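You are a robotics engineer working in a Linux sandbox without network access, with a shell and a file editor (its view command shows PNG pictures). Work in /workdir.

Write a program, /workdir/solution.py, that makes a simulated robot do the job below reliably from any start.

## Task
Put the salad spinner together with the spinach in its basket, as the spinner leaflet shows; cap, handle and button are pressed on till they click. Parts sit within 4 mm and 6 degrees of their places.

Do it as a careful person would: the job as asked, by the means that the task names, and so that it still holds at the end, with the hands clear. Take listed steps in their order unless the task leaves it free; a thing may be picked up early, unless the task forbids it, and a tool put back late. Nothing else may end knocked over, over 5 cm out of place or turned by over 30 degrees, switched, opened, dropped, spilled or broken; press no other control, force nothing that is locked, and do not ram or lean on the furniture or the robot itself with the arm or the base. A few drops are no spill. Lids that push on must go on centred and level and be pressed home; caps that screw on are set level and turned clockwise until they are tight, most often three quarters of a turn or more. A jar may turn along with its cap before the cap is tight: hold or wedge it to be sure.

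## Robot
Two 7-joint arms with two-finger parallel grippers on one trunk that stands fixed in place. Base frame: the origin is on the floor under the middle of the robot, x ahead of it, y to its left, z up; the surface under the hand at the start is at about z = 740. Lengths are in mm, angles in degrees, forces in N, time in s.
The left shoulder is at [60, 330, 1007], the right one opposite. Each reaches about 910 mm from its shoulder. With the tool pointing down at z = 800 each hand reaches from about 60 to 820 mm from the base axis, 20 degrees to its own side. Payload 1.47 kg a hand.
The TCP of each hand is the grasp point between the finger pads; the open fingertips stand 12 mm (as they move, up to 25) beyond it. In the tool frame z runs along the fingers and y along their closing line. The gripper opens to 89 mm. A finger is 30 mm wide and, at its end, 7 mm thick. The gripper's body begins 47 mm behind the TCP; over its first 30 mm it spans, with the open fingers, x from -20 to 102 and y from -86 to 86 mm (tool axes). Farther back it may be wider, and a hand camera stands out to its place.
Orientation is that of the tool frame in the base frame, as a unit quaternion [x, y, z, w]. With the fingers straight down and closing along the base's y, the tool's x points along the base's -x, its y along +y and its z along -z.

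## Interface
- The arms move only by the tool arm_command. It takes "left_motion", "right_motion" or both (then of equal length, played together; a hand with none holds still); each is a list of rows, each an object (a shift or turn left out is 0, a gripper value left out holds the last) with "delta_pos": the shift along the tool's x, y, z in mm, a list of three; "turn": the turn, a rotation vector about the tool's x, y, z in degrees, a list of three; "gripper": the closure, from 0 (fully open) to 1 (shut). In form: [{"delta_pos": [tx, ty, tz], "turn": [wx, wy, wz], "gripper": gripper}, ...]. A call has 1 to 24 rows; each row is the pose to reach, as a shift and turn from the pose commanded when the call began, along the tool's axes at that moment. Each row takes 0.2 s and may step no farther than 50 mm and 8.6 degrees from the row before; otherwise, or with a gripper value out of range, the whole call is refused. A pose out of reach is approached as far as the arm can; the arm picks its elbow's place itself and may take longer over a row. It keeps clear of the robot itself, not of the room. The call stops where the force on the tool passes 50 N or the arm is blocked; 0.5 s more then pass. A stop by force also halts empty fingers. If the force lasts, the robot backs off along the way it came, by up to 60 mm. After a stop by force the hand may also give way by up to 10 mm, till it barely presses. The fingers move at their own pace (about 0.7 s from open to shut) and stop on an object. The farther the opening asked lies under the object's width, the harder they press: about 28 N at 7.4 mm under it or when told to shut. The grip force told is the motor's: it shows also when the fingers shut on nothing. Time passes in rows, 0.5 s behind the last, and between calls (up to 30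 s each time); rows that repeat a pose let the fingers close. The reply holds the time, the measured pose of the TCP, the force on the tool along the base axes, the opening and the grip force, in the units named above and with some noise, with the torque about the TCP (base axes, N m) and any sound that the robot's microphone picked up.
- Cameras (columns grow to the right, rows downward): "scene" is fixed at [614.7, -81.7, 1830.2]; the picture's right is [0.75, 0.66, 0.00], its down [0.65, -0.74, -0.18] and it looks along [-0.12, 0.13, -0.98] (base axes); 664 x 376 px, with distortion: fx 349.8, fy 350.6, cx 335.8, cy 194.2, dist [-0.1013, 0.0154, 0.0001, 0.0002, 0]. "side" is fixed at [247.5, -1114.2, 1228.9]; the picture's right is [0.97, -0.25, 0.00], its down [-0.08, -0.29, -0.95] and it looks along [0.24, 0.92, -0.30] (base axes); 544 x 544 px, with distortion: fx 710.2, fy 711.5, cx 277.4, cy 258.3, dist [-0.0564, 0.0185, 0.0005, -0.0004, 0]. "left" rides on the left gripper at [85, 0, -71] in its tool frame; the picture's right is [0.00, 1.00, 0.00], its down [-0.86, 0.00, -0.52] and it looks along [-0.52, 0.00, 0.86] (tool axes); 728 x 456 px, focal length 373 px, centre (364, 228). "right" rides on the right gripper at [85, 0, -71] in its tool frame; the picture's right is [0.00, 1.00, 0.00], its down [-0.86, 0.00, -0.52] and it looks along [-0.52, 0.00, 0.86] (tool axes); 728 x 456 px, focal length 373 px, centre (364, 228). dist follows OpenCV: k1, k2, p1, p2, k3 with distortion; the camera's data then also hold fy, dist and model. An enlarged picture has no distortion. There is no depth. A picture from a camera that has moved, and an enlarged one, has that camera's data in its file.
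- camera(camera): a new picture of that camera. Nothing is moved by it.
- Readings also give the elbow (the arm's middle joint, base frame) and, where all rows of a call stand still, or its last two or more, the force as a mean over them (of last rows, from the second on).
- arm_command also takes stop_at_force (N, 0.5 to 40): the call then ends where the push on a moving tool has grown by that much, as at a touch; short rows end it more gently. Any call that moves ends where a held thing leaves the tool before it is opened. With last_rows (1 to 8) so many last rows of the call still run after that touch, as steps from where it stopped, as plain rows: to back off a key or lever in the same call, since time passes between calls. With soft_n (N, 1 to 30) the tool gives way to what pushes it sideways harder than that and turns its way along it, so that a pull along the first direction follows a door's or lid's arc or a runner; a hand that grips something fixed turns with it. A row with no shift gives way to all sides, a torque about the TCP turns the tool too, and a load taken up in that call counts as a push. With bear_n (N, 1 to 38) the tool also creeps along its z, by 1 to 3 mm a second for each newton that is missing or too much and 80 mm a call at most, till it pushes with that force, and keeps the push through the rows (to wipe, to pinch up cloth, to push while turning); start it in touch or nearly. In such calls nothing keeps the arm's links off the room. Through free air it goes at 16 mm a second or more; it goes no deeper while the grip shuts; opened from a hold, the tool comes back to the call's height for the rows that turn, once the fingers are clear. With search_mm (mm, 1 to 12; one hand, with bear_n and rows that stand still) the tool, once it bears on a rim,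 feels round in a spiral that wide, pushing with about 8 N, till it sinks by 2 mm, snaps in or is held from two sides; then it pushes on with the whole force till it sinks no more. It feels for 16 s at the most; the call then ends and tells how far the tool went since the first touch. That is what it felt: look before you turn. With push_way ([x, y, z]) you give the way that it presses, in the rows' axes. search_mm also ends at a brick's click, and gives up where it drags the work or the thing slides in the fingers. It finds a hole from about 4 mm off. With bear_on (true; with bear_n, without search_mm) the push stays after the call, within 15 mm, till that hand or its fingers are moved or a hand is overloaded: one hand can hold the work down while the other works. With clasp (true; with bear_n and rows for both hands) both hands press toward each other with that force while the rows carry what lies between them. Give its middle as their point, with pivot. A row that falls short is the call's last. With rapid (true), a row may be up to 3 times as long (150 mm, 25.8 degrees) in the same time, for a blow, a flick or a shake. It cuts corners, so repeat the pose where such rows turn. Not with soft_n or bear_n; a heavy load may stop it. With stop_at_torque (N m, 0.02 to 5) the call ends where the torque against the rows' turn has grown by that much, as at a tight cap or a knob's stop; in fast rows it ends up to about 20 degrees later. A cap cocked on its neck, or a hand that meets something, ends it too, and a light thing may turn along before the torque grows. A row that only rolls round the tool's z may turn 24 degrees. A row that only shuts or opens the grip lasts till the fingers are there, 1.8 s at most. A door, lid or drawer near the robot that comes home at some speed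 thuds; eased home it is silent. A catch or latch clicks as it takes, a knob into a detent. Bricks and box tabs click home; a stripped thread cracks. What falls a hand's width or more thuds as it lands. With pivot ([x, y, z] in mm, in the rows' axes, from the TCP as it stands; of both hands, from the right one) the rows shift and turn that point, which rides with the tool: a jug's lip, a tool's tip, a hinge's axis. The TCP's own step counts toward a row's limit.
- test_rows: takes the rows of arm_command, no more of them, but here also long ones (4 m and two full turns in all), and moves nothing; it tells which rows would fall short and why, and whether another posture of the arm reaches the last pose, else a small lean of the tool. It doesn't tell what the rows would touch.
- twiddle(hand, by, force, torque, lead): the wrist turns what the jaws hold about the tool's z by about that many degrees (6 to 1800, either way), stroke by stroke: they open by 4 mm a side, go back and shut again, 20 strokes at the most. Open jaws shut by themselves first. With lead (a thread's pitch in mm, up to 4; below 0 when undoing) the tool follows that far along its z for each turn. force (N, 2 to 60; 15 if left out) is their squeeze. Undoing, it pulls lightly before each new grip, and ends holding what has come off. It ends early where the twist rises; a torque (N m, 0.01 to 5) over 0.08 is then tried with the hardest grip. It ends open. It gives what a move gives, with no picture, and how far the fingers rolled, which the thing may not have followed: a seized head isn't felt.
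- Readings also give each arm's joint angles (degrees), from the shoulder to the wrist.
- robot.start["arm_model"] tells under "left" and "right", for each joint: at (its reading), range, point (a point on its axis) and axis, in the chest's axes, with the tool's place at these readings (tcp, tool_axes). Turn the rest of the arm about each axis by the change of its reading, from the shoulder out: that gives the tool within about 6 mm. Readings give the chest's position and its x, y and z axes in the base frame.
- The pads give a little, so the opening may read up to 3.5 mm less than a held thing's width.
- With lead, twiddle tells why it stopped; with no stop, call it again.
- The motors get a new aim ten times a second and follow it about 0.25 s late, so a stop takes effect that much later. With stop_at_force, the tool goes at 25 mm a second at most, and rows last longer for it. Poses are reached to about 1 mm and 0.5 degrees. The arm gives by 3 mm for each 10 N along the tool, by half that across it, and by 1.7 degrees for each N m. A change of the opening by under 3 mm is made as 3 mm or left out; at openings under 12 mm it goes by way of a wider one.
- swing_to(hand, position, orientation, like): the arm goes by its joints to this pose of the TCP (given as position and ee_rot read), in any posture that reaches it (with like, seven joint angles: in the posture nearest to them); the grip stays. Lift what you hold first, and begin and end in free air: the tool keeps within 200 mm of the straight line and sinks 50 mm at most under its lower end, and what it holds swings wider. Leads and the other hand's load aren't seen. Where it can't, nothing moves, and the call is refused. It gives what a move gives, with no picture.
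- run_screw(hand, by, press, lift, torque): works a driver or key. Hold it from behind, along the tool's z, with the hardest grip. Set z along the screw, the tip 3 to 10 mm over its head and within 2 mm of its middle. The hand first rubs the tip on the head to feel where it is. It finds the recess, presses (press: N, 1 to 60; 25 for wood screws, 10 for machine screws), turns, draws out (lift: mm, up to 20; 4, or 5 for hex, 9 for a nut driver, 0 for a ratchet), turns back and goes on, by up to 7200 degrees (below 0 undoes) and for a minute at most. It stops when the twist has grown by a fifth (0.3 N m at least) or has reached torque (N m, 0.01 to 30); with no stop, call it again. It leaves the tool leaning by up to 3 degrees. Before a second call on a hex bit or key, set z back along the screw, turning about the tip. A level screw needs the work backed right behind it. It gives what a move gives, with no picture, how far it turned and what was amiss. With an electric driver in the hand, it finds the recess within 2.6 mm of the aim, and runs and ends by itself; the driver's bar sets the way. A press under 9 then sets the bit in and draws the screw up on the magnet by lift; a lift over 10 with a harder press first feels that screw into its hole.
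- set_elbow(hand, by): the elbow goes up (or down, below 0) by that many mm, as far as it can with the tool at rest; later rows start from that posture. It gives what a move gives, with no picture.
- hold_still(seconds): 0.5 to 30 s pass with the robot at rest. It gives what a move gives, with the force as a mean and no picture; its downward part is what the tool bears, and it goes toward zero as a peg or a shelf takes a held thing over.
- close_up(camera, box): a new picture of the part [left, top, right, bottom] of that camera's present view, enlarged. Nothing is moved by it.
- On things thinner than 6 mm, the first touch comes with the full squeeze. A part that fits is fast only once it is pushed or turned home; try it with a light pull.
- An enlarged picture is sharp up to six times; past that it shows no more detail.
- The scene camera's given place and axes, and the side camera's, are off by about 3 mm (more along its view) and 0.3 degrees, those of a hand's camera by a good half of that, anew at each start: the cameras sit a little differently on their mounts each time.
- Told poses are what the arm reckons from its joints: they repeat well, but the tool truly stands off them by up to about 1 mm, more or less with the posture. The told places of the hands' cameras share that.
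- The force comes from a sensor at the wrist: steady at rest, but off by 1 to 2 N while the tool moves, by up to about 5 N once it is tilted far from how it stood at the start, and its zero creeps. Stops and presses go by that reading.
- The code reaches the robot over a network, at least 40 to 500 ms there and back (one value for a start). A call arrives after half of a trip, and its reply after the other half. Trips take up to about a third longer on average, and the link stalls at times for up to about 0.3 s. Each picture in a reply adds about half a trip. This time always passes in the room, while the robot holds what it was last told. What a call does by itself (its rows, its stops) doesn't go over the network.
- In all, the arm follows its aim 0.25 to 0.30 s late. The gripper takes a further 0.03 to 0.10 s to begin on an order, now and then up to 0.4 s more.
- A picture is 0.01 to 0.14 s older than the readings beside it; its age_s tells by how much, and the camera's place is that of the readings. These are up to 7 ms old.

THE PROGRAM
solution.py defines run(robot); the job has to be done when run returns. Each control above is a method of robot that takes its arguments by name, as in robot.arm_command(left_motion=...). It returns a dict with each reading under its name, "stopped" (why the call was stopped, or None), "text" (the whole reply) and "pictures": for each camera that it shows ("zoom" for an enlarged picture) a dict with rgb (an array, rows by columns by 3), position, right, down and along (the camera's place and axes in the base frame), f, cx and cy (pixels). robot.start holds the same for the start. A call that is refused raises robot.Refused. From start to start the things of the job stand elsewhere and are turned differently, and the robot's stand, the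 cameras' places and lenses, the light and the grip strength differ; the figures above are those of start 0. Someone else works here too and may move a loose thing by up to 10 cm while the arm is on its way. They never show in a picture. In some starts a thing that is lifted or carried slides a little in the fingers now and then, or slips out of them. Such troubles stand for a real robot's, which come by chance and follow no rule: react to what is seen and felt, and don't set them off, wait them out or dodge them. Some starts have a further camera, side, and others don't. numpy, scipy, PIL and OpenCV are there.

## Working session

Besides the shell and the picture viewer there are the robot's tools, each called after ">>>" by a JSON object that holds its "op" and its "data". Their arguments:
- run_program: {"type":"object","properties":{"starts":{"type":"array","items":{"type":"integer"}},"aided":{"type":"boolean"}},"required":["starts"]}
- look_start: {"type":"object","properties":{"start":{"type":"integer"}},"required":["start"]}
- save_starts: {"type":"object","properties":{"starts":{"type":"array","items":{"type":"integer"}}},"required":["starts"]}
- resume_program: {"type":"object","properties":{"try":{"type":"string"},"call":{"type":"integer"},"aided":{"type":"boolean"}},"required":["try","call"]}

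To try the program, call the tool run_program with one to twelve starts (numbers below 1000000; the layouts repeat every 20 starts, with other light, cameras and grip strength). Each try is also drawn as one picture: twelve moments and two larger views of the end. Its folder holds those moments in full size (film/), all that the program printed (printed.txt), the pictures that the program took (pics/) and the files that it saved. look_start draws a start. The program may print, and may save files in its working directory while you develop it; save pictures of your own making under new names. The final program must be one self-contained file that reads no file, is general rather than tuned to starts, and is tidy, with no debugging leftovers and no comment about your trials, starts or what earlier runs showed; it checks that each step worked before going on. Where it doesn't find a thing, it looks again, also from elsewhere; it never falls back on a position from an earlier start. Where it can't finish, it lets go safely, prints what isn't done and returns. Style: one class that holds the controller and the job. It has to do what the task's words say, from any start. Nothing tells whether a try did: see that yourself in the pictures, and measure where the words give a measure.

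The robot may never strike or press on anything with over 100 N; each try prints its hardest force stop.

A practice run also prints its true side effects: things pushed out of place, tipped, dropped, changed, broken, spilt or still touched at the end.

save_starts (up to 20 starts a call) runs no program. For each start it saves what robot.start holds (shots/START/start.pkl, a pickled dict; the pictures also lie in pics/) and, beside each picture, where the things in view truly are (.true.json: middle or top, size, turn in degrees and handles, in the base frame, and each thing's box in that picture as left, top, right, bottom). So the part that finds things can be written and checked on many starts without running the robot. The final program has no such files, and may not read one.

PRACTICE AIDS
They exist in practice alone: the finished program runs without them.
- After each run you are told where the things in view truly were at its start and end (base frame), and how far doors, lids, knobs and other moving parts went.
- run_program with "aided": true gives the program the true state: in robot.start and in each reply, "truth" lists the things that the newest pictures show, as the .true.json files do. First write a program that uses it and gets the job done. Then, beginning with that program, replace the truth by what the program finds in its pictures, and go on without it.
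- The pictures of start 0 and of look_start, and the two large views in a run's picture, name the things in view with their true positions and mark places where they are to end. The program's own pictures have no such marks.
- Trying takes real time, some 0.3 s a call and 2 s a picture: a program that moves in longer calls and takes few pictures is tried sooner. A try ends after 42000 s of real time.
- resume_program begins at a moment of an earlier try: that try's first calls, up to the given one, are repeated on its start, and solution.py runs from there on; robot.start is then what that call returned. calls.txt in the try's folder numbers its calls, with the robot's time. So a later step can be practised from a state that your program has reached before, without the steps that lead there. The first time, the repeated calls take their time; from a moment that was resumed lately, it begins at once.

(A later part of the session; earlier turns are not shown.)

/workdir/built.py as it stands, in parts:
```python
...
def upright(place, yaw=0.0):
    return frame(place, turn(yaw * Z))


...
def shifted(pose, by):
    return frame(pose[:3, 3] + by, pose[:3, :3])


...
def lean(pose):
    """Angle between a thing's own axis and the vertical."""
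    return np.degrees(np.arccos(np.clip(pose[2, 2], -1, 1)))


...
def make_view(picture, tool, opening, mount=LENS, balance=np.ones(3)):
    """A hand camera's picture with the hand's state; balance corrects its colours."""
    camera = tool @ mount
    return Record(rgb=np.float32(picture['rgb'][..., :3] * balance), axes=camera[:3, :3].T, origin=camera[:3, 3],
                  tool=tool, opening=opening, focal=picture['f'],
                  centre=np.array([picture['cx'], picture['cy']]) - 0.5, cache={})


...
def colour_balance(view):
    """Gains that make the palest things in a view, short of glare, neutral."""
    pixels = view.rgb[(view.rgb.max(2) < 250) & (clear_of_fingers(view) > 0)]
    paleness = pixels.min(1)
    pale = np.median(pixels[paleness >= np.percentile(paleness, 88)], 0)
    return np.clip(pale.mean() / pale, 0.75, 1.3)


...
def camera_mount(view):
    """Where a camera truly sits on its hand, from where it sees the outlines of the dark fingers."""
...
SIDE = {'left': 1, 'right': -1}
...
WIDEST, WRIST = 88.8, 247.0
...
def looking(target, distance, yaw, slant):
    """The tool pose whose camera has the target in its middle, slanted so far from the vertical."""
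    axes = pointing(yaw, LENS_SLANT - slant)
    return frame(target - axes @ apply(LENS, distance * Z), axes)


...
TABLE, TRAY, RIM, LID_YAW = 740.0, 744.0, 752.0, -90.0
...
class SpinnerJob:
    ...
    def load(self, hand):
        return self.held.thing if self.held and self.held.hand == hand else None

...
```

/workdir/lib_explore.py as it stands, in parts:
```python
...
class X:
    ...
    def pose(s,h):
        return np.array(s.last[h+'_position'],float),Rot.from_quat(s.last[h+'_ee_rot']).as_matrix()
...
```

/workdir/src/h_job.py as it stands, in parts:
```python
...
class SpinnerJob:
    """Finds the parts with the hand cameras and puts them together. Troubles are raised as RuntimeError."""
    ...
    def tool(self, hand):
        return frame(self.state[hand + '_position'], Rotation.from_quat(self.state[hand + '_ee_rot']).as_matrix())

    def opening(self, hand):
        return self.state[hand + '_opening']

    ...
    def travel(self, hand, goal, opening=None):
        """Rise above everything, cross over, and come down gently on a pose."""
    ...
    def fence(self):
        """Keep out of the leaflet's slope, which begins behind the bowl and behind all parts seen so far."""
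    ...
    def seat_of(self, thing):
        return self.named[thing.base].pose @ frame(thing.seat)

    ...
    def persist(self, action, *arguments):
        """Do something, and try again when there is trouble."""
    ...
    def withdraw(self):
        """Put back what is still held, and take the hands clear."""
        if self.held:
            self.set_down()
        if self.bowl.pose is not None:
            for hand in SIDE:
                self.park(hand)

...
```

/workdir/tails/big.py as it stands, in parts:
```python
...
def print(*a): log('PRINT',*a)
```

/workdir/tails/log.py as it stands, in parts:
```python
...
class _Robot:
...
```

```bash
cd /workdir && cat tails/log.py tails/drop.py build.sh sm.sh lg.sh; ls runs | tail -30
```

```text
# ---- development logging
import pickle,sys,time,traceback
np.set_printoptions(precision=1,suppress=True,linewidth=200)
_L=open('log.txt','w',buffering=1); _D=Record(k=0,truth=[],job=None,calls=0)
def log(*a): _print(*a,file=_L)
_print=print
def print(*a): _print(*a); log('PRINT',*a)
def _kind(part): return 'bowl' if part is BOWL_FROM_ASIDE else [k for k,p in PARTS.items() if p is part or any(part.shape[0] is b for b in p.shape)][0]
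def _err(kind,pose):
    h=PARTS[kind].height; c=apply(pose,h/2*Z); T=[t for t in _D.truth if t['name'].endswith(kind)]
    if not T: return 'at %s lean %.1f yaw %.1f'%(pose[:3,3],lean(pose),bearing(pose[:3,0]))
    t=min(T,key=lambda t:np.linalg.norm(t['centre']-c)); p=PARTS[kind].period
    if kind=='bowl': c=apply(pose,47.5*Z)
    return 'z %.1f err %s yaw %.1f lean %.1f/%s true %s'%(pose[2,3],c-t['centre'],wrap(bearing(pose[:3,0])-t['yaw'],p) if p else 0,lean(pose),t['tilt'],t['centre'])
def _caller(n=2): return sys._getframe(n).f_code.co_name
_measure=measure
def measure(view,part,*a,**k):
    pose,s=_measure(view,part,*a,**k)
    log('  MEASURE',_caller(),_caller(3),_kind(part),'#%d'%view.k,'score %.2f'%s,_err(_kind(part),pose))
    pickle.dump((_kind(part),pose,a,{q:v for q,v in k.items()}) if 0 else (_kind(part),pose),open('v%03d.fit'%view.k,'wb'))
    return pose,s
_spots=spots
def spots(view,part,centre,reach,most=4):
    r=_spots(view,part,centre,reach,most)
    log('  SPOTS',_caller(),_kind(part),'#%d'%view.k,reach,*['%.2f@%d,%d'%(s,*p[:2]) for s,p in r[:5]], _err('spinach',upright(r[0][1])) if r and part is PARTS['spinach'] and most==1 else '')
    return r
_make_view=make_view
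def make_view(picture,tool,opening,**k):
    v=_make_view(picture,tool,opening,**k); _D.k+=1; v.k=_D.k
    j=_D.job
    pickle.dump(dict(picture,rgb=cv2.imencode('.jpg',picture['rgb'],[cv2.IMWRITE_JPEG_QUALITY,98,cv2.IMWRITE_JPEG_SAMPLING_FACTOR,cv2.IMWRITE_JPEG_SAMPLING_FACTOR_444])[1],tool=tool,opening=opening,lens=k,truth=_D.truth,
        poses=[(t.name,t.pose,t.seated) for t in j.things],why=(_caller(3),_caller(4))),open('v%03d.pkl'%v.k,'wb'))
    return v
class _Robot:
    def __init__(s,r): s.r=r; s.start=r.start; s.Refused=r.Refused
    def __getattr__(s,n):
        f=getattr(s.r,n)
        def call(**k):
            r=f(**k); _D.calls+=1
            if r.get('truth'): _D.truth=r['truth']
            if n=='arm_command':
                h=[q for q in k if q.endswith('_motion')][0][:-7]; rows=k[h+'_motion']
                extra=['TOUCH' if 'as much as was asked' in l else l[:300] for l in r['text'].split('\n') if not l.startswith(('left_','right_','time','chest','left joints','right joints'))]
                st=[x.name for x in traceback.extract_stack()[-7:-2] if x.name not in('follow','persist','run','move','assemble','cross')]
                T=frame(r[h+'_position'],Rotation.from_quat(r[h+'_ee_rot']).as_matrix())
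                log(_D.calls,'%.0fs'%r['time'],h[0],'/'.join(st),len(rows),np.array(r[h+'_position']),'yaw %.0f lean %.0f'%(wrap(bearing(T[:3,1])-90),180-lean(T)),'F',np.array(r[h+'_contact_force']),'o',r[h+'_opening'],r[h+'_grip_force'],'J',*np.round(r[h+'_joint angles']).astype(int).tolist(),*['%s=%s'%(q,v) for q,v in k.items() if q in('bear_n','search_mm')],extra or '')
            elif n=='swing_to': log(_D.calls,'SWING',k['hand'],r[k['hand']+'_joint angles'],r['stopped'])
            return r
        return call
def _wrap(name,after):
    f=getattr(SpinnerJob,name)
    def g(self,*a,**k):
        r=f(self,*a,**k); after(self,r,*a,**k); return r
    g.__code__=g.__code__.replace(co_name='run'); setattr(SpinnerJob,name,g)
_wrap('sight_seat',lambda s,r,hand,t: log('  SEAT',t.name,'#%d'%_D.k,r,_err(t.base,s.named[t.base].pose)))
_wrap('confirm',lambda s,r,hand,t: log('DONE' if t.seated else 'NOTDONE',r,t.name,_err(t.name,t.pose)))
_sb=spinach_bearings
def spinach_bearings(view,b):
    r=_sb(view,b); log('  BEARINGS','#%d'%view.k,[int(a) for a in r],[(round(bearing(np.array(t['centre'])-b[:3,3]))%360,t['centre'][2],t['tilt']) for t in _D.truth if 'spinach' in t['name']]); return r
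def run(robot):
    _D.job=j=SpinnerJob(_Robot(robot)); t0=time.process_time()
    try: j.run()
    except Exception: print(traceback.format_exc()[-900:])
    log('cpu',time.process_time()-t0,'calls',_D.calls)

# ---- development: drops made on purpose, to practise the recovery
DROPS={'gear':2,'wheel':1,'cap':2,'handle':2,'button':2}
SKIP_SPINACH=3
_follow=SpinnerJob.follow; _run=run
def follow(self,hand,path,pace,**o):
    t=self.load(hand)
    if t and pace==25 and self.held.tries==1 and DROPS.get(t.name,0)>0 and gap(self.tool(hand),path[-1])[0]>100:
        DROPS[t.name]-=1
        path=in_steps([self.tool(hand),*path],pace)[:24]; k=_D.rng.integers(max(1,len(path)//2),len(path))
        rows=[{'delta_pos':s[:3,3].tolist(),'turn':turn_of(s).tolist()} for s in [inverse(self.tool(hand))@p for p in path[:k+2]]]
        for r in rows[k:]: r['gripper']=1-(t.width+12)/WIDEST
        at=(path[k]@inverse(self.held.grip))[:3,3]
        self.command(hand,rows); self.robot.hold_still(seconds=2)
        self.robot.camera(camera='scene')
        T=[q for q in _D.truth if q['name'].endswith(t.name)]
        log('DROP',t.name,'row',k,len(path),'from',at,'r %.0f'%np.linalg.norm((at-self.bowl.pose[:3,3])[:2]),[(q['centre'],'tilt',q['tilt'],'r %.0f'%np.linalg.norm((q['centre']-self.bowl.pose[:3,3])[:2])) for q in T])
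        self.check_hold()
    return _follow(self,hand,path,pace,**o)
SpinnerJob.follow=follow
def run(robot):
    _D.job=j=SpinnerJob(_Robot(robot)); _D.rng=np.random.default_rng(int(robot.start['pictures']['scene']['rgb'].sum())); t0=time.process_time()
    _a=j.assemble; j.assemble=lambda t: None if any(t is s for s in j.steps[1:1+SKIP_SPINACH]) else _a(t)
    _p=j.persist; _f=j.find; lost=[]
    def find(t):
        if lost.count(t.name)>1: raise RuntimeError('lost')
        try: return _f(t)
        except RuntimeError as e:
            if 'not to be seen' in str(e): lost.append(t.name)
            raise
    j.find=find
    def persist(action,*a):
        try: return _p(action,*a)
        except RuntimeError as e:
            if not a or a[0].name not in ('gear','cap','handle','button','spinach'): raise
            log('PRINT GAVE UP',a[0].name,e)
            if j.held: j.set_down()
            if a[0].pose[2,3]>800 and not a[0].seated: a[0].pose=None
    j.persist=persist
    try: j.run()
    except Exception: print(traceback.format_exc()[-900:])
    log('cpu',time.process_time()-t0,'calls',_D.calls)
#!/bin/bash
cd /workdir; cat src/[a-y]_*.py $(for t in "$@"; do echo tails/$t.py; done) > solution.py; python3 -m py_compile solution.py
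#!/bin/bash
# sm.sh run : summary of drops, troubles and results
grep -nE "^(DROP|DONE|PRINT)" runs/$1*/log.txt | sed -E 's/runs.[0-9]+_start//; s/.?log.txt//; s/PRINT Trying again: //; s/ row [0-9]+ [0-9]+ from \[[^]]*\]//; s/ z [0-9.]+ err.*true//; s/\.0//g; s/DONE True/OK/; s/'"'"'//g' | grep -vE "lost\.|slipped out$2" | uniq -c -f1 | sed -E 's/^ +1 //; s/^ +//' | cut -c1-150
#!/bin/bash
# lg.sh run from to : compact view of a log
sed -E 's/\["(left|right) joints allow[^"]*"(, )?\]?//; s/stopped in row ([0-9]+) \((left|right) hand\): the force on the tool.*/TOUCH/; s/ J( -?[0-9]+){6}/ J7/; s/  +/ /g' runs/$1*/log.txt | awk -v a=$2 -v b=$3 '/^[0-9]+ /{n=$1} n>=a && n<=b' | cut -c1-${4:-190}
040_start306
040_start307
040_start309
040_start311
040_start314
040_start316
040_start318
041_start401
041_start403
041_start405
041_start408
041_start410
041_start412
041_start413
041_start415
041_start417
041_start419
042_start403
042_start410
042_start417
043_start502
043_start503
043_start504
043_start506
043_start507
043_start508
043_start513
043_start516
043_start517
043_start519
```

```bash
cd /workdir && sed -n 275,490p src/h_job.py
```

```text
        score, place = max(spots(view, part, place, 10, most=1), default=(0, place), key=lambda spot: spot[0])
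        if thing.name == 'spinach':
            return score > 0.5 and self.accept(thing, view, upright(place))
        pose, score = pose_near(view, part, place, self.covering(thing), thing.taken or thing.name == 'handle')
        return score > (0.4 if thing.name == 'gear' else 0.52) and self.accept(thing, view, pose)

    def accept(self, thing, view, pose):
        """Note a thing's pose if a view has its colour there. Returns whether it has."""
        if not coloured(view, thing.part, pose):
            return False
        if thing.taken and thing.name == 'cap':
            pose = right_way_up(view, pose)
        if thing.taken and thing.name == 'wheel' and lean(pose) > 10:
            pose = pin_side(view, pose)
        thing.pose = pose
        return True

    def search_upended(self, hand, thing):
        """Look for the wheel where it was stood on its rim. Returns whether it is there."""
        if thing.name != 'wheel' or thing.pose is None or not 60 < lean(thing.pose) < 135:
            return False
        place, yaw = np.array([*middle_of(thing)[:2], TRAY]), bearing(thing.pose[:3, 2])
        guesses = [resting(thing.part, place, turn((yaw + swerve) * Z) @ turn(tilt * Y))
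                   for swerve in range(-16, 17, 8) for tilt in range(90, 121, 10)]
        view = self.zoom(hand, middle_of(thing), 60)
        pose, score = measure(view, thing.part, guesses, lattice(np.zeros(3), 20, 1), [2, 2, 2, 4, 4, 8],
                              turn_known=False)
        return score > 0.45 and self.accept(thing, view, pose)

    def search_spinner(self, hand, thing):
        """Look for a part that has fallen onto the spinner. Returns whether it is there."""
        if thing.name == 'spinach':
            return False
        deck = np.array([*self.bowl.pose[:2, 3], TABLE + 99])
        for slant in (18, -8):
            self.look_at(hand, deck, 330, slant)
            if (self.search_rim if thing.part.radius > 35 else self.search_deck)(hand, thing, deck):
                return True
        return False

    def search_deck(self, hand, thing, deck):
        """Look for a small part on the lid or on the wheel."""
        view, wheel = self.photo(hand), self.named['wheel']
        found = [place for score, place in spots(view, thing.part, deck, 80, most=4)
                 if score > 0.15 and apart(frame(place), self.bowl.pose) < 90]
        for place in found[:2]:
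            raised = place + (view.origin - place) * wheel.part.hull[0, 1] / (view.origin - place)[2]
            on_wheel = wheel.seated and apart(frame(raised), wheel.pose) < wheel.part.radius
            if self.identify(hand, thing, raised if on_wheel else place):
                return True
        return False

    def search_rim(self, hand, thing, deck):
        """Look for a large part that sits askew on the spinner or leans against it."""
        view, part, others = self.photo(hand), thing.part, self.covering(thing)
        pose, score = pose_among(view, part, perches(view, part, self.relief(but=thing), deck), others)
        if score < 0.35:
            return False
        view = self.zoom(hand, apply(pose, part.height / 2 * Z), part.radius + 30)
        pose, score = pose_among(view, part, [pose], others)
        return score > 0.5 and self.accept(thing, view, pose)

    def inspect(self, hand, thing, reach=7, tilt=0.5, turn_known=True, enough=0.4):
        """Measure a thing near where it is thought to be. Returns whether it is there."""
        part = thing.part
        view = self.zoom(hand, middle_of(thing), part.radius + part.height / 3 + reach + 5)
        if thing.name == 'spinach':
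            return any(score > 0.4 and np.linalg.norm(place - thing.pose[:3, 3]) < reach
                       for score, place in spots(view, part, thing.pose[:3, 3], reach + 4, most=1))
        tilt = max(tilt, 2 * (lean(thing.pose) > 2))
        pose, score = measure(view, part, [thing.pose], lattice(np.zeros(3), reach, 1),
                              [2, 2, 1 + tilt, tilt, tilt, 5 * bool(part.period or lean(thing.pose) > 5)],
                              self.covering(thing), turn_known=turn_known)
        return score > enough and self.accept(thing, view, pose)

    def over_spinner(self, thing):
        return thing.pose is not None and self.bowl.pose is not None and apart(thing.pose, self.bowl.pose) < 120 and (
            thing.seated or middle_of(thing)[2] > TABLE + 60 or apart(thing.pose, self.bowl.pose) < 60)

    def find(self, thing):
        """Look for a loose part where it was last, then all over the table. Returns the hand that is to take it."""
        x, y = self.bowl.pose[:2, 3]
        places = [np.array([x + dx, y + side * dy, TRAY]) for dx, dy in ((-30, 270), (90, 430), (-130, 120), (110, 130))
                  for side in (1, -1)]
        if thing.pose is not None:
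            last = np.array([*middle_of(thing)[:2], TRAY])
            places = [last, *sorted(places, key=lambda place: np.linalg.norm(place - last))]
        for place in places:
            hand = self.hand_for(place)
            self.unwind(hand, 35)
            self.look_at(hand, place, 400)
            view = self.photo(hand)
            if self.search_upended(hand, thing) or any(self.search(thing, {hand: view}, place, r) for r in (40, 330)):
                self.review(thing, hand, view)
                self.fence()
                return self.hand_for(middle_of(thing))
        thing.pose = None
        raise RuntimeError(f'the {thing.name} is not to be seen')

    def review(self, thing, hand, view):
        """Follow up those of a thing's neighbours that are no longer where they were."""
        for other in self.steps:
            if other.pose is not None and not (other is thing or other.seated) and apart(other.pose, thing.pose) < 220:
                place = np.array([*middle_of(other)[:2], TRAY])
                if max((score for score, _ in spots(view, other.part, place, 5, most=1)), default=1) < 0.2:
                    self.search(other, {hand: view}, place, 120)

    def watch_spinner(self, hand, needed=True):
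        """See from a hand's post whether the spinner has been moved, and follow it. Returns whether it has."""
        self.park(hand)
        pose = self.bowl_near(hand, self.bowl.pose)
        if pose is None:
            pose = self.bowl_near(hand, best_shift(self.photo(hand), BOWL_FROM_ASIDE.shape, [self.bowl.pose],
                                                   lattice(np.zeros(3), 130, 2.5), self.covering(self.bowl), blur=1.5))
        if pose is None and needed:
            raise RuntimeError('the spinner is not to be seen')
        if pose is None or apart(pose, self.bowl.pose) < 4:
            return False
        before, top = self.bowl.pose, self.named['lid' if self.named['lid'].seated else 'disc']
        self.move_spinner(upright([*pose[:2, 3], TABLE], bearing(pose[:3, 0])))
        if top.seated:
            view = self.zoom(hand, middle_of(top), top.part.radius + 20)
            pose, score = measure(view, top.part, [top.pose], lattice(np.zeros(3), 8, 1), [2, 2, 1, 0, 0, 5],
                                  self.covering(top), turn_known=False)
            if score > 0.4:
                self.move_spinner(level(pose, top.pose, top.part) @ inverse(top.pose) @ self.bowl.pose)
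        return apart(before, self.bowl.pose) > 4

    def bowl_near(self, hand, guess):
        view = self.zoom(hand, guess[:3, 3] + 45 * Z, 110)
        pose, score = measure(view, BOWL_FROM_ASIDE, [guess], lattice(np.zeros(3), 10, 1), [3, 3, 0.5, 0, 0, 0],
                              self.covering(self.bowl))
        return pose if score > 0.36 else None

    def move_spinner(self, pose):
        """Note that the bowl has a new pose, and all that sits in it too."""
        change = pose @ inverse(self.bowl.pose)
        for thing in self.things:
            if thing.seated:
                thing.pose = change @ thing.pose

    # ---- planning

    def seat_of(self, thing):
        return self.named[thing.base].pose @ frame(thing.seat)

    def crowding(self, but, opening):
        """A function that rates how close a hand at a pose comes to the things on the table."""
        heights, points = self.relief(but), hand_points(opening)
        layers = [(widened(heights, margin), cost) for margin, cost in ((0, 100), (2, 8), (6, 3), (12, 1))]
        return lambda pose: sum(cost for layer, cost in layers if sunk(layer, apply(pose, points)) > 0.5)

    def placings(self, thing, grip):
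        """The ways to put a part, held in some way, on its seat, as (mm that it is let fall, tool pose)."""
        seats, falls = spun(self.seat_of(thing), range(0, 360, thing.part.period or 15)), [0]
        if thing.name == 'spinach':
            grip, falls = frame(Z * (thing.middle + apply(inverse(grip), thing.middle * Z)[2]), pointing(0)), [0, 26]
        return [(fall, shifted(seat @ grip, fall * Z)) for fall in falls for seat in seats]

    def lookout(self, thing, put):
        """The pose near that for putting a part from which the hand's camera sees past the part onto its seat."""
        ahead = put[:3, 0] * [1, 1, 0] * (lean(put) > 130)
        return shifted(put, 40 * Z - ahead * (50 - (self.seat_of(thing) - put)[:3, 3] @ ahead))

    def rater(self, hand, thing, width):
        """A function that gives the cost of working at a tool pose with a part that is held where it is so wide."""
        crowding, other_hand, known = self.crowding(thing, width + 9), self.post(OTHER[hand]), {}

        def rate(pose):
            key = (np.round(pose, 2) + 0.0).tobytes()
            if key not in known:
                on_seat = thing.mark and apart(pose, self.seat_of(thing)) < 45
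                above = self.lookout(thing, pose)[:3, 3] if on_seat else np.array([*pose[:2, 3], TABLE + 180])
                high = posture(self.shoulder[hand], above, pose[:3, 2])[0]
                room = gap(pose @ frame(-WRIST * Z), other_hand)[0]
                cost = self.effort(hand, pose) + 100 * (high > 646) + np.interp(room, [110, 130, 180], [100, 4, 0])
                known[key] = cost + (crowding(pose) if cost < 100 else 0)
            return known[key]
        return rate

    def plan(self, hand, thing):
        """The best way to hold a part, for taking it as it lies and for putting it on its seat."""
        rate, options = self.rater(hand, thing, thing.width), []
        for pitch, grip in () if thing.name == 'wheel' and lean(thing.pose) > 45 else grips(thing):
            take = thing.pose @ grip
            slant = 180 - lean(take)
            if slant < 50 and rate(take) < 100:
                roll = wrist_roll(self.shoulder[hand], take)
                cost = min(fall + rate(put) + abs(wrist_roll(self.shoulder[hand], put) - roll) / 180
                           for fall, put in self.placings(thing, grip))
                cost += rate(take) + 6 * self.blind(thing, take) + thing.sag * abs(grip[1, 1])
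                options.append((cost + slant / 3 + 8 * abs(take[2, 1]) + 3 * (pitch < -45), grip))
        cost, grip = min(options, key=lambda option: option[0], default=(100, None))
        if cost < 100:
            return Record(hand=hand, thing=thing, width=thing.width, grip=grip, rest=thing.pose, tries=2)
        return self.plan_righting(hand, thing)

    def plan_righting(self, hand, thing):
        """How to take a small part that lies badly, and how to set it down in the open: upright, or else lying."""
        rate, options = cache(lambda width: self.rater(hand, thing, width)), []
        for cost, width, take in loose_grips(thing) if thing.part.radius < 35 else ():
            cost += rate(width)(take) + 6 * self.blind(thing, take) + (180 - lean(take)) / 15
            grip, points = inverse(thing.pose) @ take, hand_points(width + 9)
            for pitch in range(-24, 67, 6) if cost < 100 else ():
                rest = resting(thing.part, np.zeros(3), pointing(0, pitch) @ grip[:3, :3].T)
                if apply(rest @ grip, points)[:, 2].min() > 1:
                    options.append((cost + abs(pitch) / 15 + letting_go(thing.part, lean(rest)), width, grip, rest))
        heights = widened(self.relief(but=thing), thing.part.radius + 11)
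        homes = [other.home for other in self.steps if other.seated and other.part.radius > 25
                 and heights[cells(other.home)] < RIM and (other.home[1] - self.bowl.pose[1, 3]) * SIDE[hand] > 0]
        for cost, width, grip, rest in sorted(options, key=lambda option: option[0])[:60] if homes else ():
            rest = min((upright(home, yaw) @ rest for home in homes for yaw in range(0, 360, 30)),
                       key=lambda pose: rate(width)(pose @ grip) + apart(pose, thing.pose) / 100)
            if max(cost, rate(width)(rest @ grip)) < 100:
                return Record(hand=hand, thing=thing, width=width, grip=grip, rest=rest, tries=0)
        self.last_hand = OTHER[hand]
```

```bash
cd /workdir && cat runs/043_start507/printed.txt | head -40; sed -n 215,300p runs/043_start507/calls.txt | cut -c1-160
```

```text
Trying again: the spinach is no longer where it was.
Trying again: the wheel has slipped out of the fingers.
Trying again: the fingers do not close well on the wheel.
Trying again: the fingers do not close well on the wheel.
Trying again: the wheel must first be set down in a better pose.
Trying again: the wheel is not to be seen.
Trying again: the wheel is not to be seen.
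Trying again: the wheel is not to be seen.
Trying again: the wheel is not to be seen.
Trying again: the wheel is not to be seen.
Trying again: the wheel is not to be seen.
Trying again: the wheel is not to be seen.
Stopped because the wheel is not to be seen. Not yet in place: wheel, cap, handle, button
215 352.5 s arm_command
216 353.5 s arm_command
217 354.3 s arm_command
218 358.6 s arm_command
219 358.6 s close_up
220 358.9 s close_up
221 360.7 s arm_command
222 361.7 s arm_command
223 366.2 s arm_command
224 367.2 s arm_command
225 368.6 s arm_command
226 369.5 s arm_command
227 370.9 s arm_command
228 372.1 s arm_command
229 372.2 s close_up
230 374.0 s arm_command
231 374.1 s close_up
232 378.9 s arm_command
233 381.7 s arm_command
234 381.8 s camera
235 381.9 s close_up
236 391.3 s close_up
237 400.3 s close_up
238 409.2 s close_up
239 418.1 s close_up
240 430.1 s arm_command
241 433.7 s arm_command
242 435.4 s swing_to
243 437.3 s arm_command
244 437.3 s camera
245 437.5 s close_up
246 446.8 s close_up
247 450.1 s arm_command
248 451.5 s arm_command
249 455.7 s arm_command
250 455.8 s close_up
251 457.0 s arm_command
252 459.2 s arm_command
253 460.2 s arm_command
254 461.0 s arm_command
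255 462.0 s arm_command
256 463.1 s arm_command
257 465.2 s arm_command
258 465.3 s close_up
259 467.6 s arm_command
260 469.0 s arm_command
261 469.1 s close_up
262 471.0 s arm_command
263 471.1 s camera
264 471.2 s close_up
265 480.0 s close_up
266 490.4 s arm_command
267 490.5 s camera
268 490.6 s close_up
269 499.1 s close_up
270 510.0 s arm_command
271 510.1 s close_up
272 512.7 s arm_command
273 512.8 s camera
274 513.0 s close_up
275 522.3 s close_up
276 536.2 s arm_command
277 537.6 s arm_command
278 541.6 s arm_command
279 541.7 s close_up
280 542.9 s arm_command
281 546.1 s arm_command
282 547.0 s arm_command
283 548.0 s arm_command
284 549.0 s arm_command
285 551.0 s arm_command
286 553.8 s arm_command
287 555.2 s arm_command
288 555.3 s close_up
289 558.4 s arm_command
290 559.5 s swing_to
291 561.1 s arm_command
292 561.2 s camera
293 561.3 s close_up
294 570.2 s close_up
295 578.9 s close_up
296 588.1 s close_up
297 596.8 s close_up
298 605.8 s close_up
299 615.1 s close_up
300 625.9 s arm_command
```

```bash
cd /workdir && ls shots | head -30 && ls runs/043_start507 && cat tails/twist.py && python3 - <<'E'
import pickle,json,glob
d=pickle.load(open(sorted(glob.glob('shots/*/start.pkl'))[0],'rb'))
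print(d.keys())
f=glob.glob('shots/7/pics/*scene*.true.json') or glob.glob('shots/*/pics/*scene*.true.json')
print(f[0]); print(open(f[0]).read()[:1500])
E
```

```text
0
1
10
11
12
13
14
15
16
17
18
19
2
3
4
5
6
7
8
9
calls.txt
film
film.png
pics
printed.txt
solution.py


_put=SpinnerJob.put
def _twisted_put(self):
    t=self.held.thing
    if t.name=='lid' and not hasattr(t,'twisted'):
        t.twisted=True; d=self.named['disc']; keep=d.pose; d.pose=keep@upright(np.zeros(3),14); log('DROP twist')
        try: _put(self)
        finally: d.pose=keep
    else: _put(self)
_twisted_put.__code__=_twisted_put.__code__.replace(co_name='put')
SpinnerJob.put=_twisted_put
dict_keys(['stopped', 'text', 'time', 'left_position', 'left_ee_rot', 'left_contact_force', 'left_ft_torque', 'left_opening', 'left_grip_force', 'left_joint angles', 'left_elbow', 'right_position', 'right_ee_rot', 'right_contact_force', 'right_ft_torque', 'right_opening', 'right_grip_force', 'right_joint angles', 'right_elbow', 'chest position', 'chest axes', 'pictures', 'arm_model'])
shots/7/pics/000_scene.true.json
{"time_s": 0.0, "things": [{"name": "spinner bowl", "centre": [407.0, -25.0, 788.0], "size": [172.0, 172.0, 95.0], "yaw": 169.0, "tilt": 0, "foot_top_z": [740.0, 835.0], "box": [290, 167, 372, 250]}, {"name": "spinner basket", "centre": [502.0, 197.0, 780.0], "size": [148.0, 148.0, 72.0], "yaw": -88.0, "tilt": 0, "foot_top_z": [744.0, 816.0], "box": [197, 139, 264, 205]}, {"name": "bunch of fresh spinach", "centre": [540.0, 345.0, 764.0], "size": [40.0, 40.0, 40.0], "yaw": -88.0, "tilt": 0, "foot_top_z": [744.0, 784.0], "box": [163, 154, 183, 174]}, {"name": "bunch of fresh spinach", "centre": [472.0, 324.0, 764.0], "size": [40.0, 40.0, 40.0], "yaw": -28.0, "tilt": 0, "foot_top_z": [744.0, 784.0],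 "box": [170, 180, 190, 200]}, {"name": "bunch of fresh spinach", "centre": [357.0, 169.0, 764.0], "size": [40.0, 40.0, 40.0], "yaw": 81.0, "tilt": 0, "foot_top_z": [744.0, 784.0], "box": [233, 228, 253, 249]}, {"name": "drive disc", "centre": [365.0, 298.0, 765.0], "size": [150.0, 150.0, 43.0], "yaw": -88.0, "tilt": 0, "foot_top_z": [744.0, 787.0], "box": [154, 205, 221, 270]}, {"name": "spinner lid", "centre": [501.0, -248.0, 760.0], "size": [178.0, 174.0, 33.0], "yaw": -90.0, "tilt": 0, "foot_top_z": [744.0, 777.0], "box": [389, 147, 463, 215]}, {"name": "small gear", "centre": [541.0, -389.0, 752.0], "size": [23.0, 23.0, 16.0], "yaw": -168.0, "tilt": 0, "foot_top_z": [744.0, 760.0], "box": [480, 160, 490, 169]}, {"name": "crank wheel", "centre": [338.0, -215.0, 757.0], "size": [5
```

```bash
cd /workdir && cat > tails/wheel.py <<'E'

# ---- development: go on from a moment at which all up to the gear is seated and the wheel has fallen
def run(robot):
    base=pickle.load(open('/workdir/shots/7/start.pkl','rb'))
    R=_Robot(robot); R.start={**base,**robot.start,**robot.hold_still(seconds=1)}
    _D.job=j=SpinnerJob(R); t0=time.process_time()
    T=R.camera(camera='scene')['truth']
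    log('TRUTH',[(t['name'],t['centre'],t['yaw'],t['tilt']) for t in T])
    def true(n): return [t for t in T if t['name'].endswith(n)]
    b=true('bowl')[0]; j.bowl.pose=upright([*b['centre'][:2],TABLE],LID_YAW)
    lid=true('lid')[0]; yaw=lid['yaw']
    for t in j.steps:
        if t.name in('basket','spinach','disc','lid','gear'):
            t.pose=j.seat_of(t); t.pose=upright(t.pose[:3,3],yaw); t.seated=t.taken=True
        elif t.name!='wheel':
            q=true(t.name)
            if q and t.name!='handle': t.pose=upright([*q[0]['centre'][:2],TRAY])
    S=__import__('json').load(open('/workdir/shots/7/pics/000_scene.true.json'))['things']
    for t in j.steps:
        q=[s for s in S if s['name'].endswith(t.name)]
        if t.seated or t.name=='wheel': t.home=np.array([*q[0]['centre'][:2],TRAY])
    j.fence()
    w=j.named['wheel']; w.taken=True; w.pose=shifted(j.seat_of(w),40*Z)
    for hand in SIDE:
        j.travel(hand,looking(np.array([520,260*SIDE[hand],TRAY]),430,180,0),WIDEST)
        picture=j.robot.camera(camera=hand)['pictures'][hand]
        raw=make_view(picture,j.tool(hand),j.opening(hand))
        j.lens[hand]={'mount':camera_mount(raw),'balance':colour_balance(raw)}
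    _lg=j.let_go
    def let_go():
        _lg(); j.robot.hold_still(seconds=1); q=[t for t in j.robot.camera(camera='scene')['truth'] if 'wheel' in t['name']]
        log('DROP wheel is now',[(t['centre'],t['yaw'],t['tilt']) for t in q],'believed lean %.0f'%lean(w.pose))
    j.let_go=let_go
    try: j.persist(j.assemble,w); j.withdraw()
    except Exception: print(traceback.format_exc()[-900:])
    log('cpu',time.process_time()-t0,'calls',_D.calls)
E
sed -i 's/return score > 0.45 and self.accept(thing, view, pose)/return score > 0.38 and self.accept(thing, view, pose)/' src/h_job.py
./build.sh log wheel; awk 'length>120{print FILENAME": "FNR}' src/*.py
```

```text
(no output)
```

>>> {"op": "resume_program", "data": {"try": "043_start507", "call": 228, "aided": true}}

```text
start 507: the program ran to its end; ended at 947 s after 135 calls; force stops 0; side effects: none; picture: runs/044_start507/film.png
truly, at the start (base frame, mm): spinner bowl middle [407.0, -25.0, 788.0], turned 169.0 degrees; spinner basket middle [502.0, 197.0, 780.0], turned -88.0 degrees; bunch of fresh spinach middle [540.0, 345.0, 764.0], turned -88.0 degrees; bunch of fresh spinach middle [472.0, 324.0, 764.0], turned -28.0 degrees; bunch of fresh spinach middle [357.0, 169.0, 764.0], turned 81.0 degrees; drive disc middle [365.0, 298.0, 765.0], turned -88.0 degrees; spinner lid middle [501.0, -248.0, 760.0], turned -90.0 degrees; small gear middle [541.0, -389.0, 752.0], turned -168.0 degrees; crank wheel middle [338.0, -215.0, 757.0], turned -143.0 degrees; axle cap middle [501.0, -411.0, 751.0], turned 165.0 degrees; crank handle middle [321.0, -267.0, 755.0], turned 101.0 degrees; brake button middle [358.0, -416.0, 759.0], turned 49.0 degrees; grey tray middle [448.0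, -290.0, 745.0], turned -90.0 degrees; grey tray middle [434.0, 247.0, 745.0], turned -88.0 degrees; spinner leaflet middle [742.0, 12.0, 873.0], turned -92.0 degrees
truly, at the end (base frame, mm): spinner bowl middle [407.0, -25.0, 788.0], turned 169.0 degrees; spinner basket middle [408.0, -26.0, 784.0], turned -88.0 degrees; bunch of fresh spinach middle [408.0, -57.0, 771.0], turned -148.0 degrees; bunch of fresh spinach middle [383.0, -8.0, 771.0], turned -75.0 degrees; bunch of fresh spinach middle [434.0, -7.0, 771.0], turned 67.0 degrees; drive disc middle [408.0, -24.0, 835.0], turned -90.0 degrees; spinner lid middle [408.0, -24.0, 846.0], turned -91.0 degrees; small gear middle [408.0, -23.0, 847.0], turned -179.0 degrees; crank wheel middle [407.0, -67.0, 853.0], turned -88.0 degrees; axle cap middle [501.0, -411.0, 751.0], turned 165.0 degrees; crank handle middle [317.0, -267.0, 755.0], turned 170.0 degrees; brake button middle [358.0, -416.0, 759.0], turned 49.0 degrees; grey tray middle [434.0, 247.0, 745.0], turned -88.0 degrees; grey tray middle [448.0, -290.0, 745.0], turned -90.0 degrees
Trying again: the fingers do not close well on the wheel.
Trying again: the wheel has slipped out of the fingers.
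```

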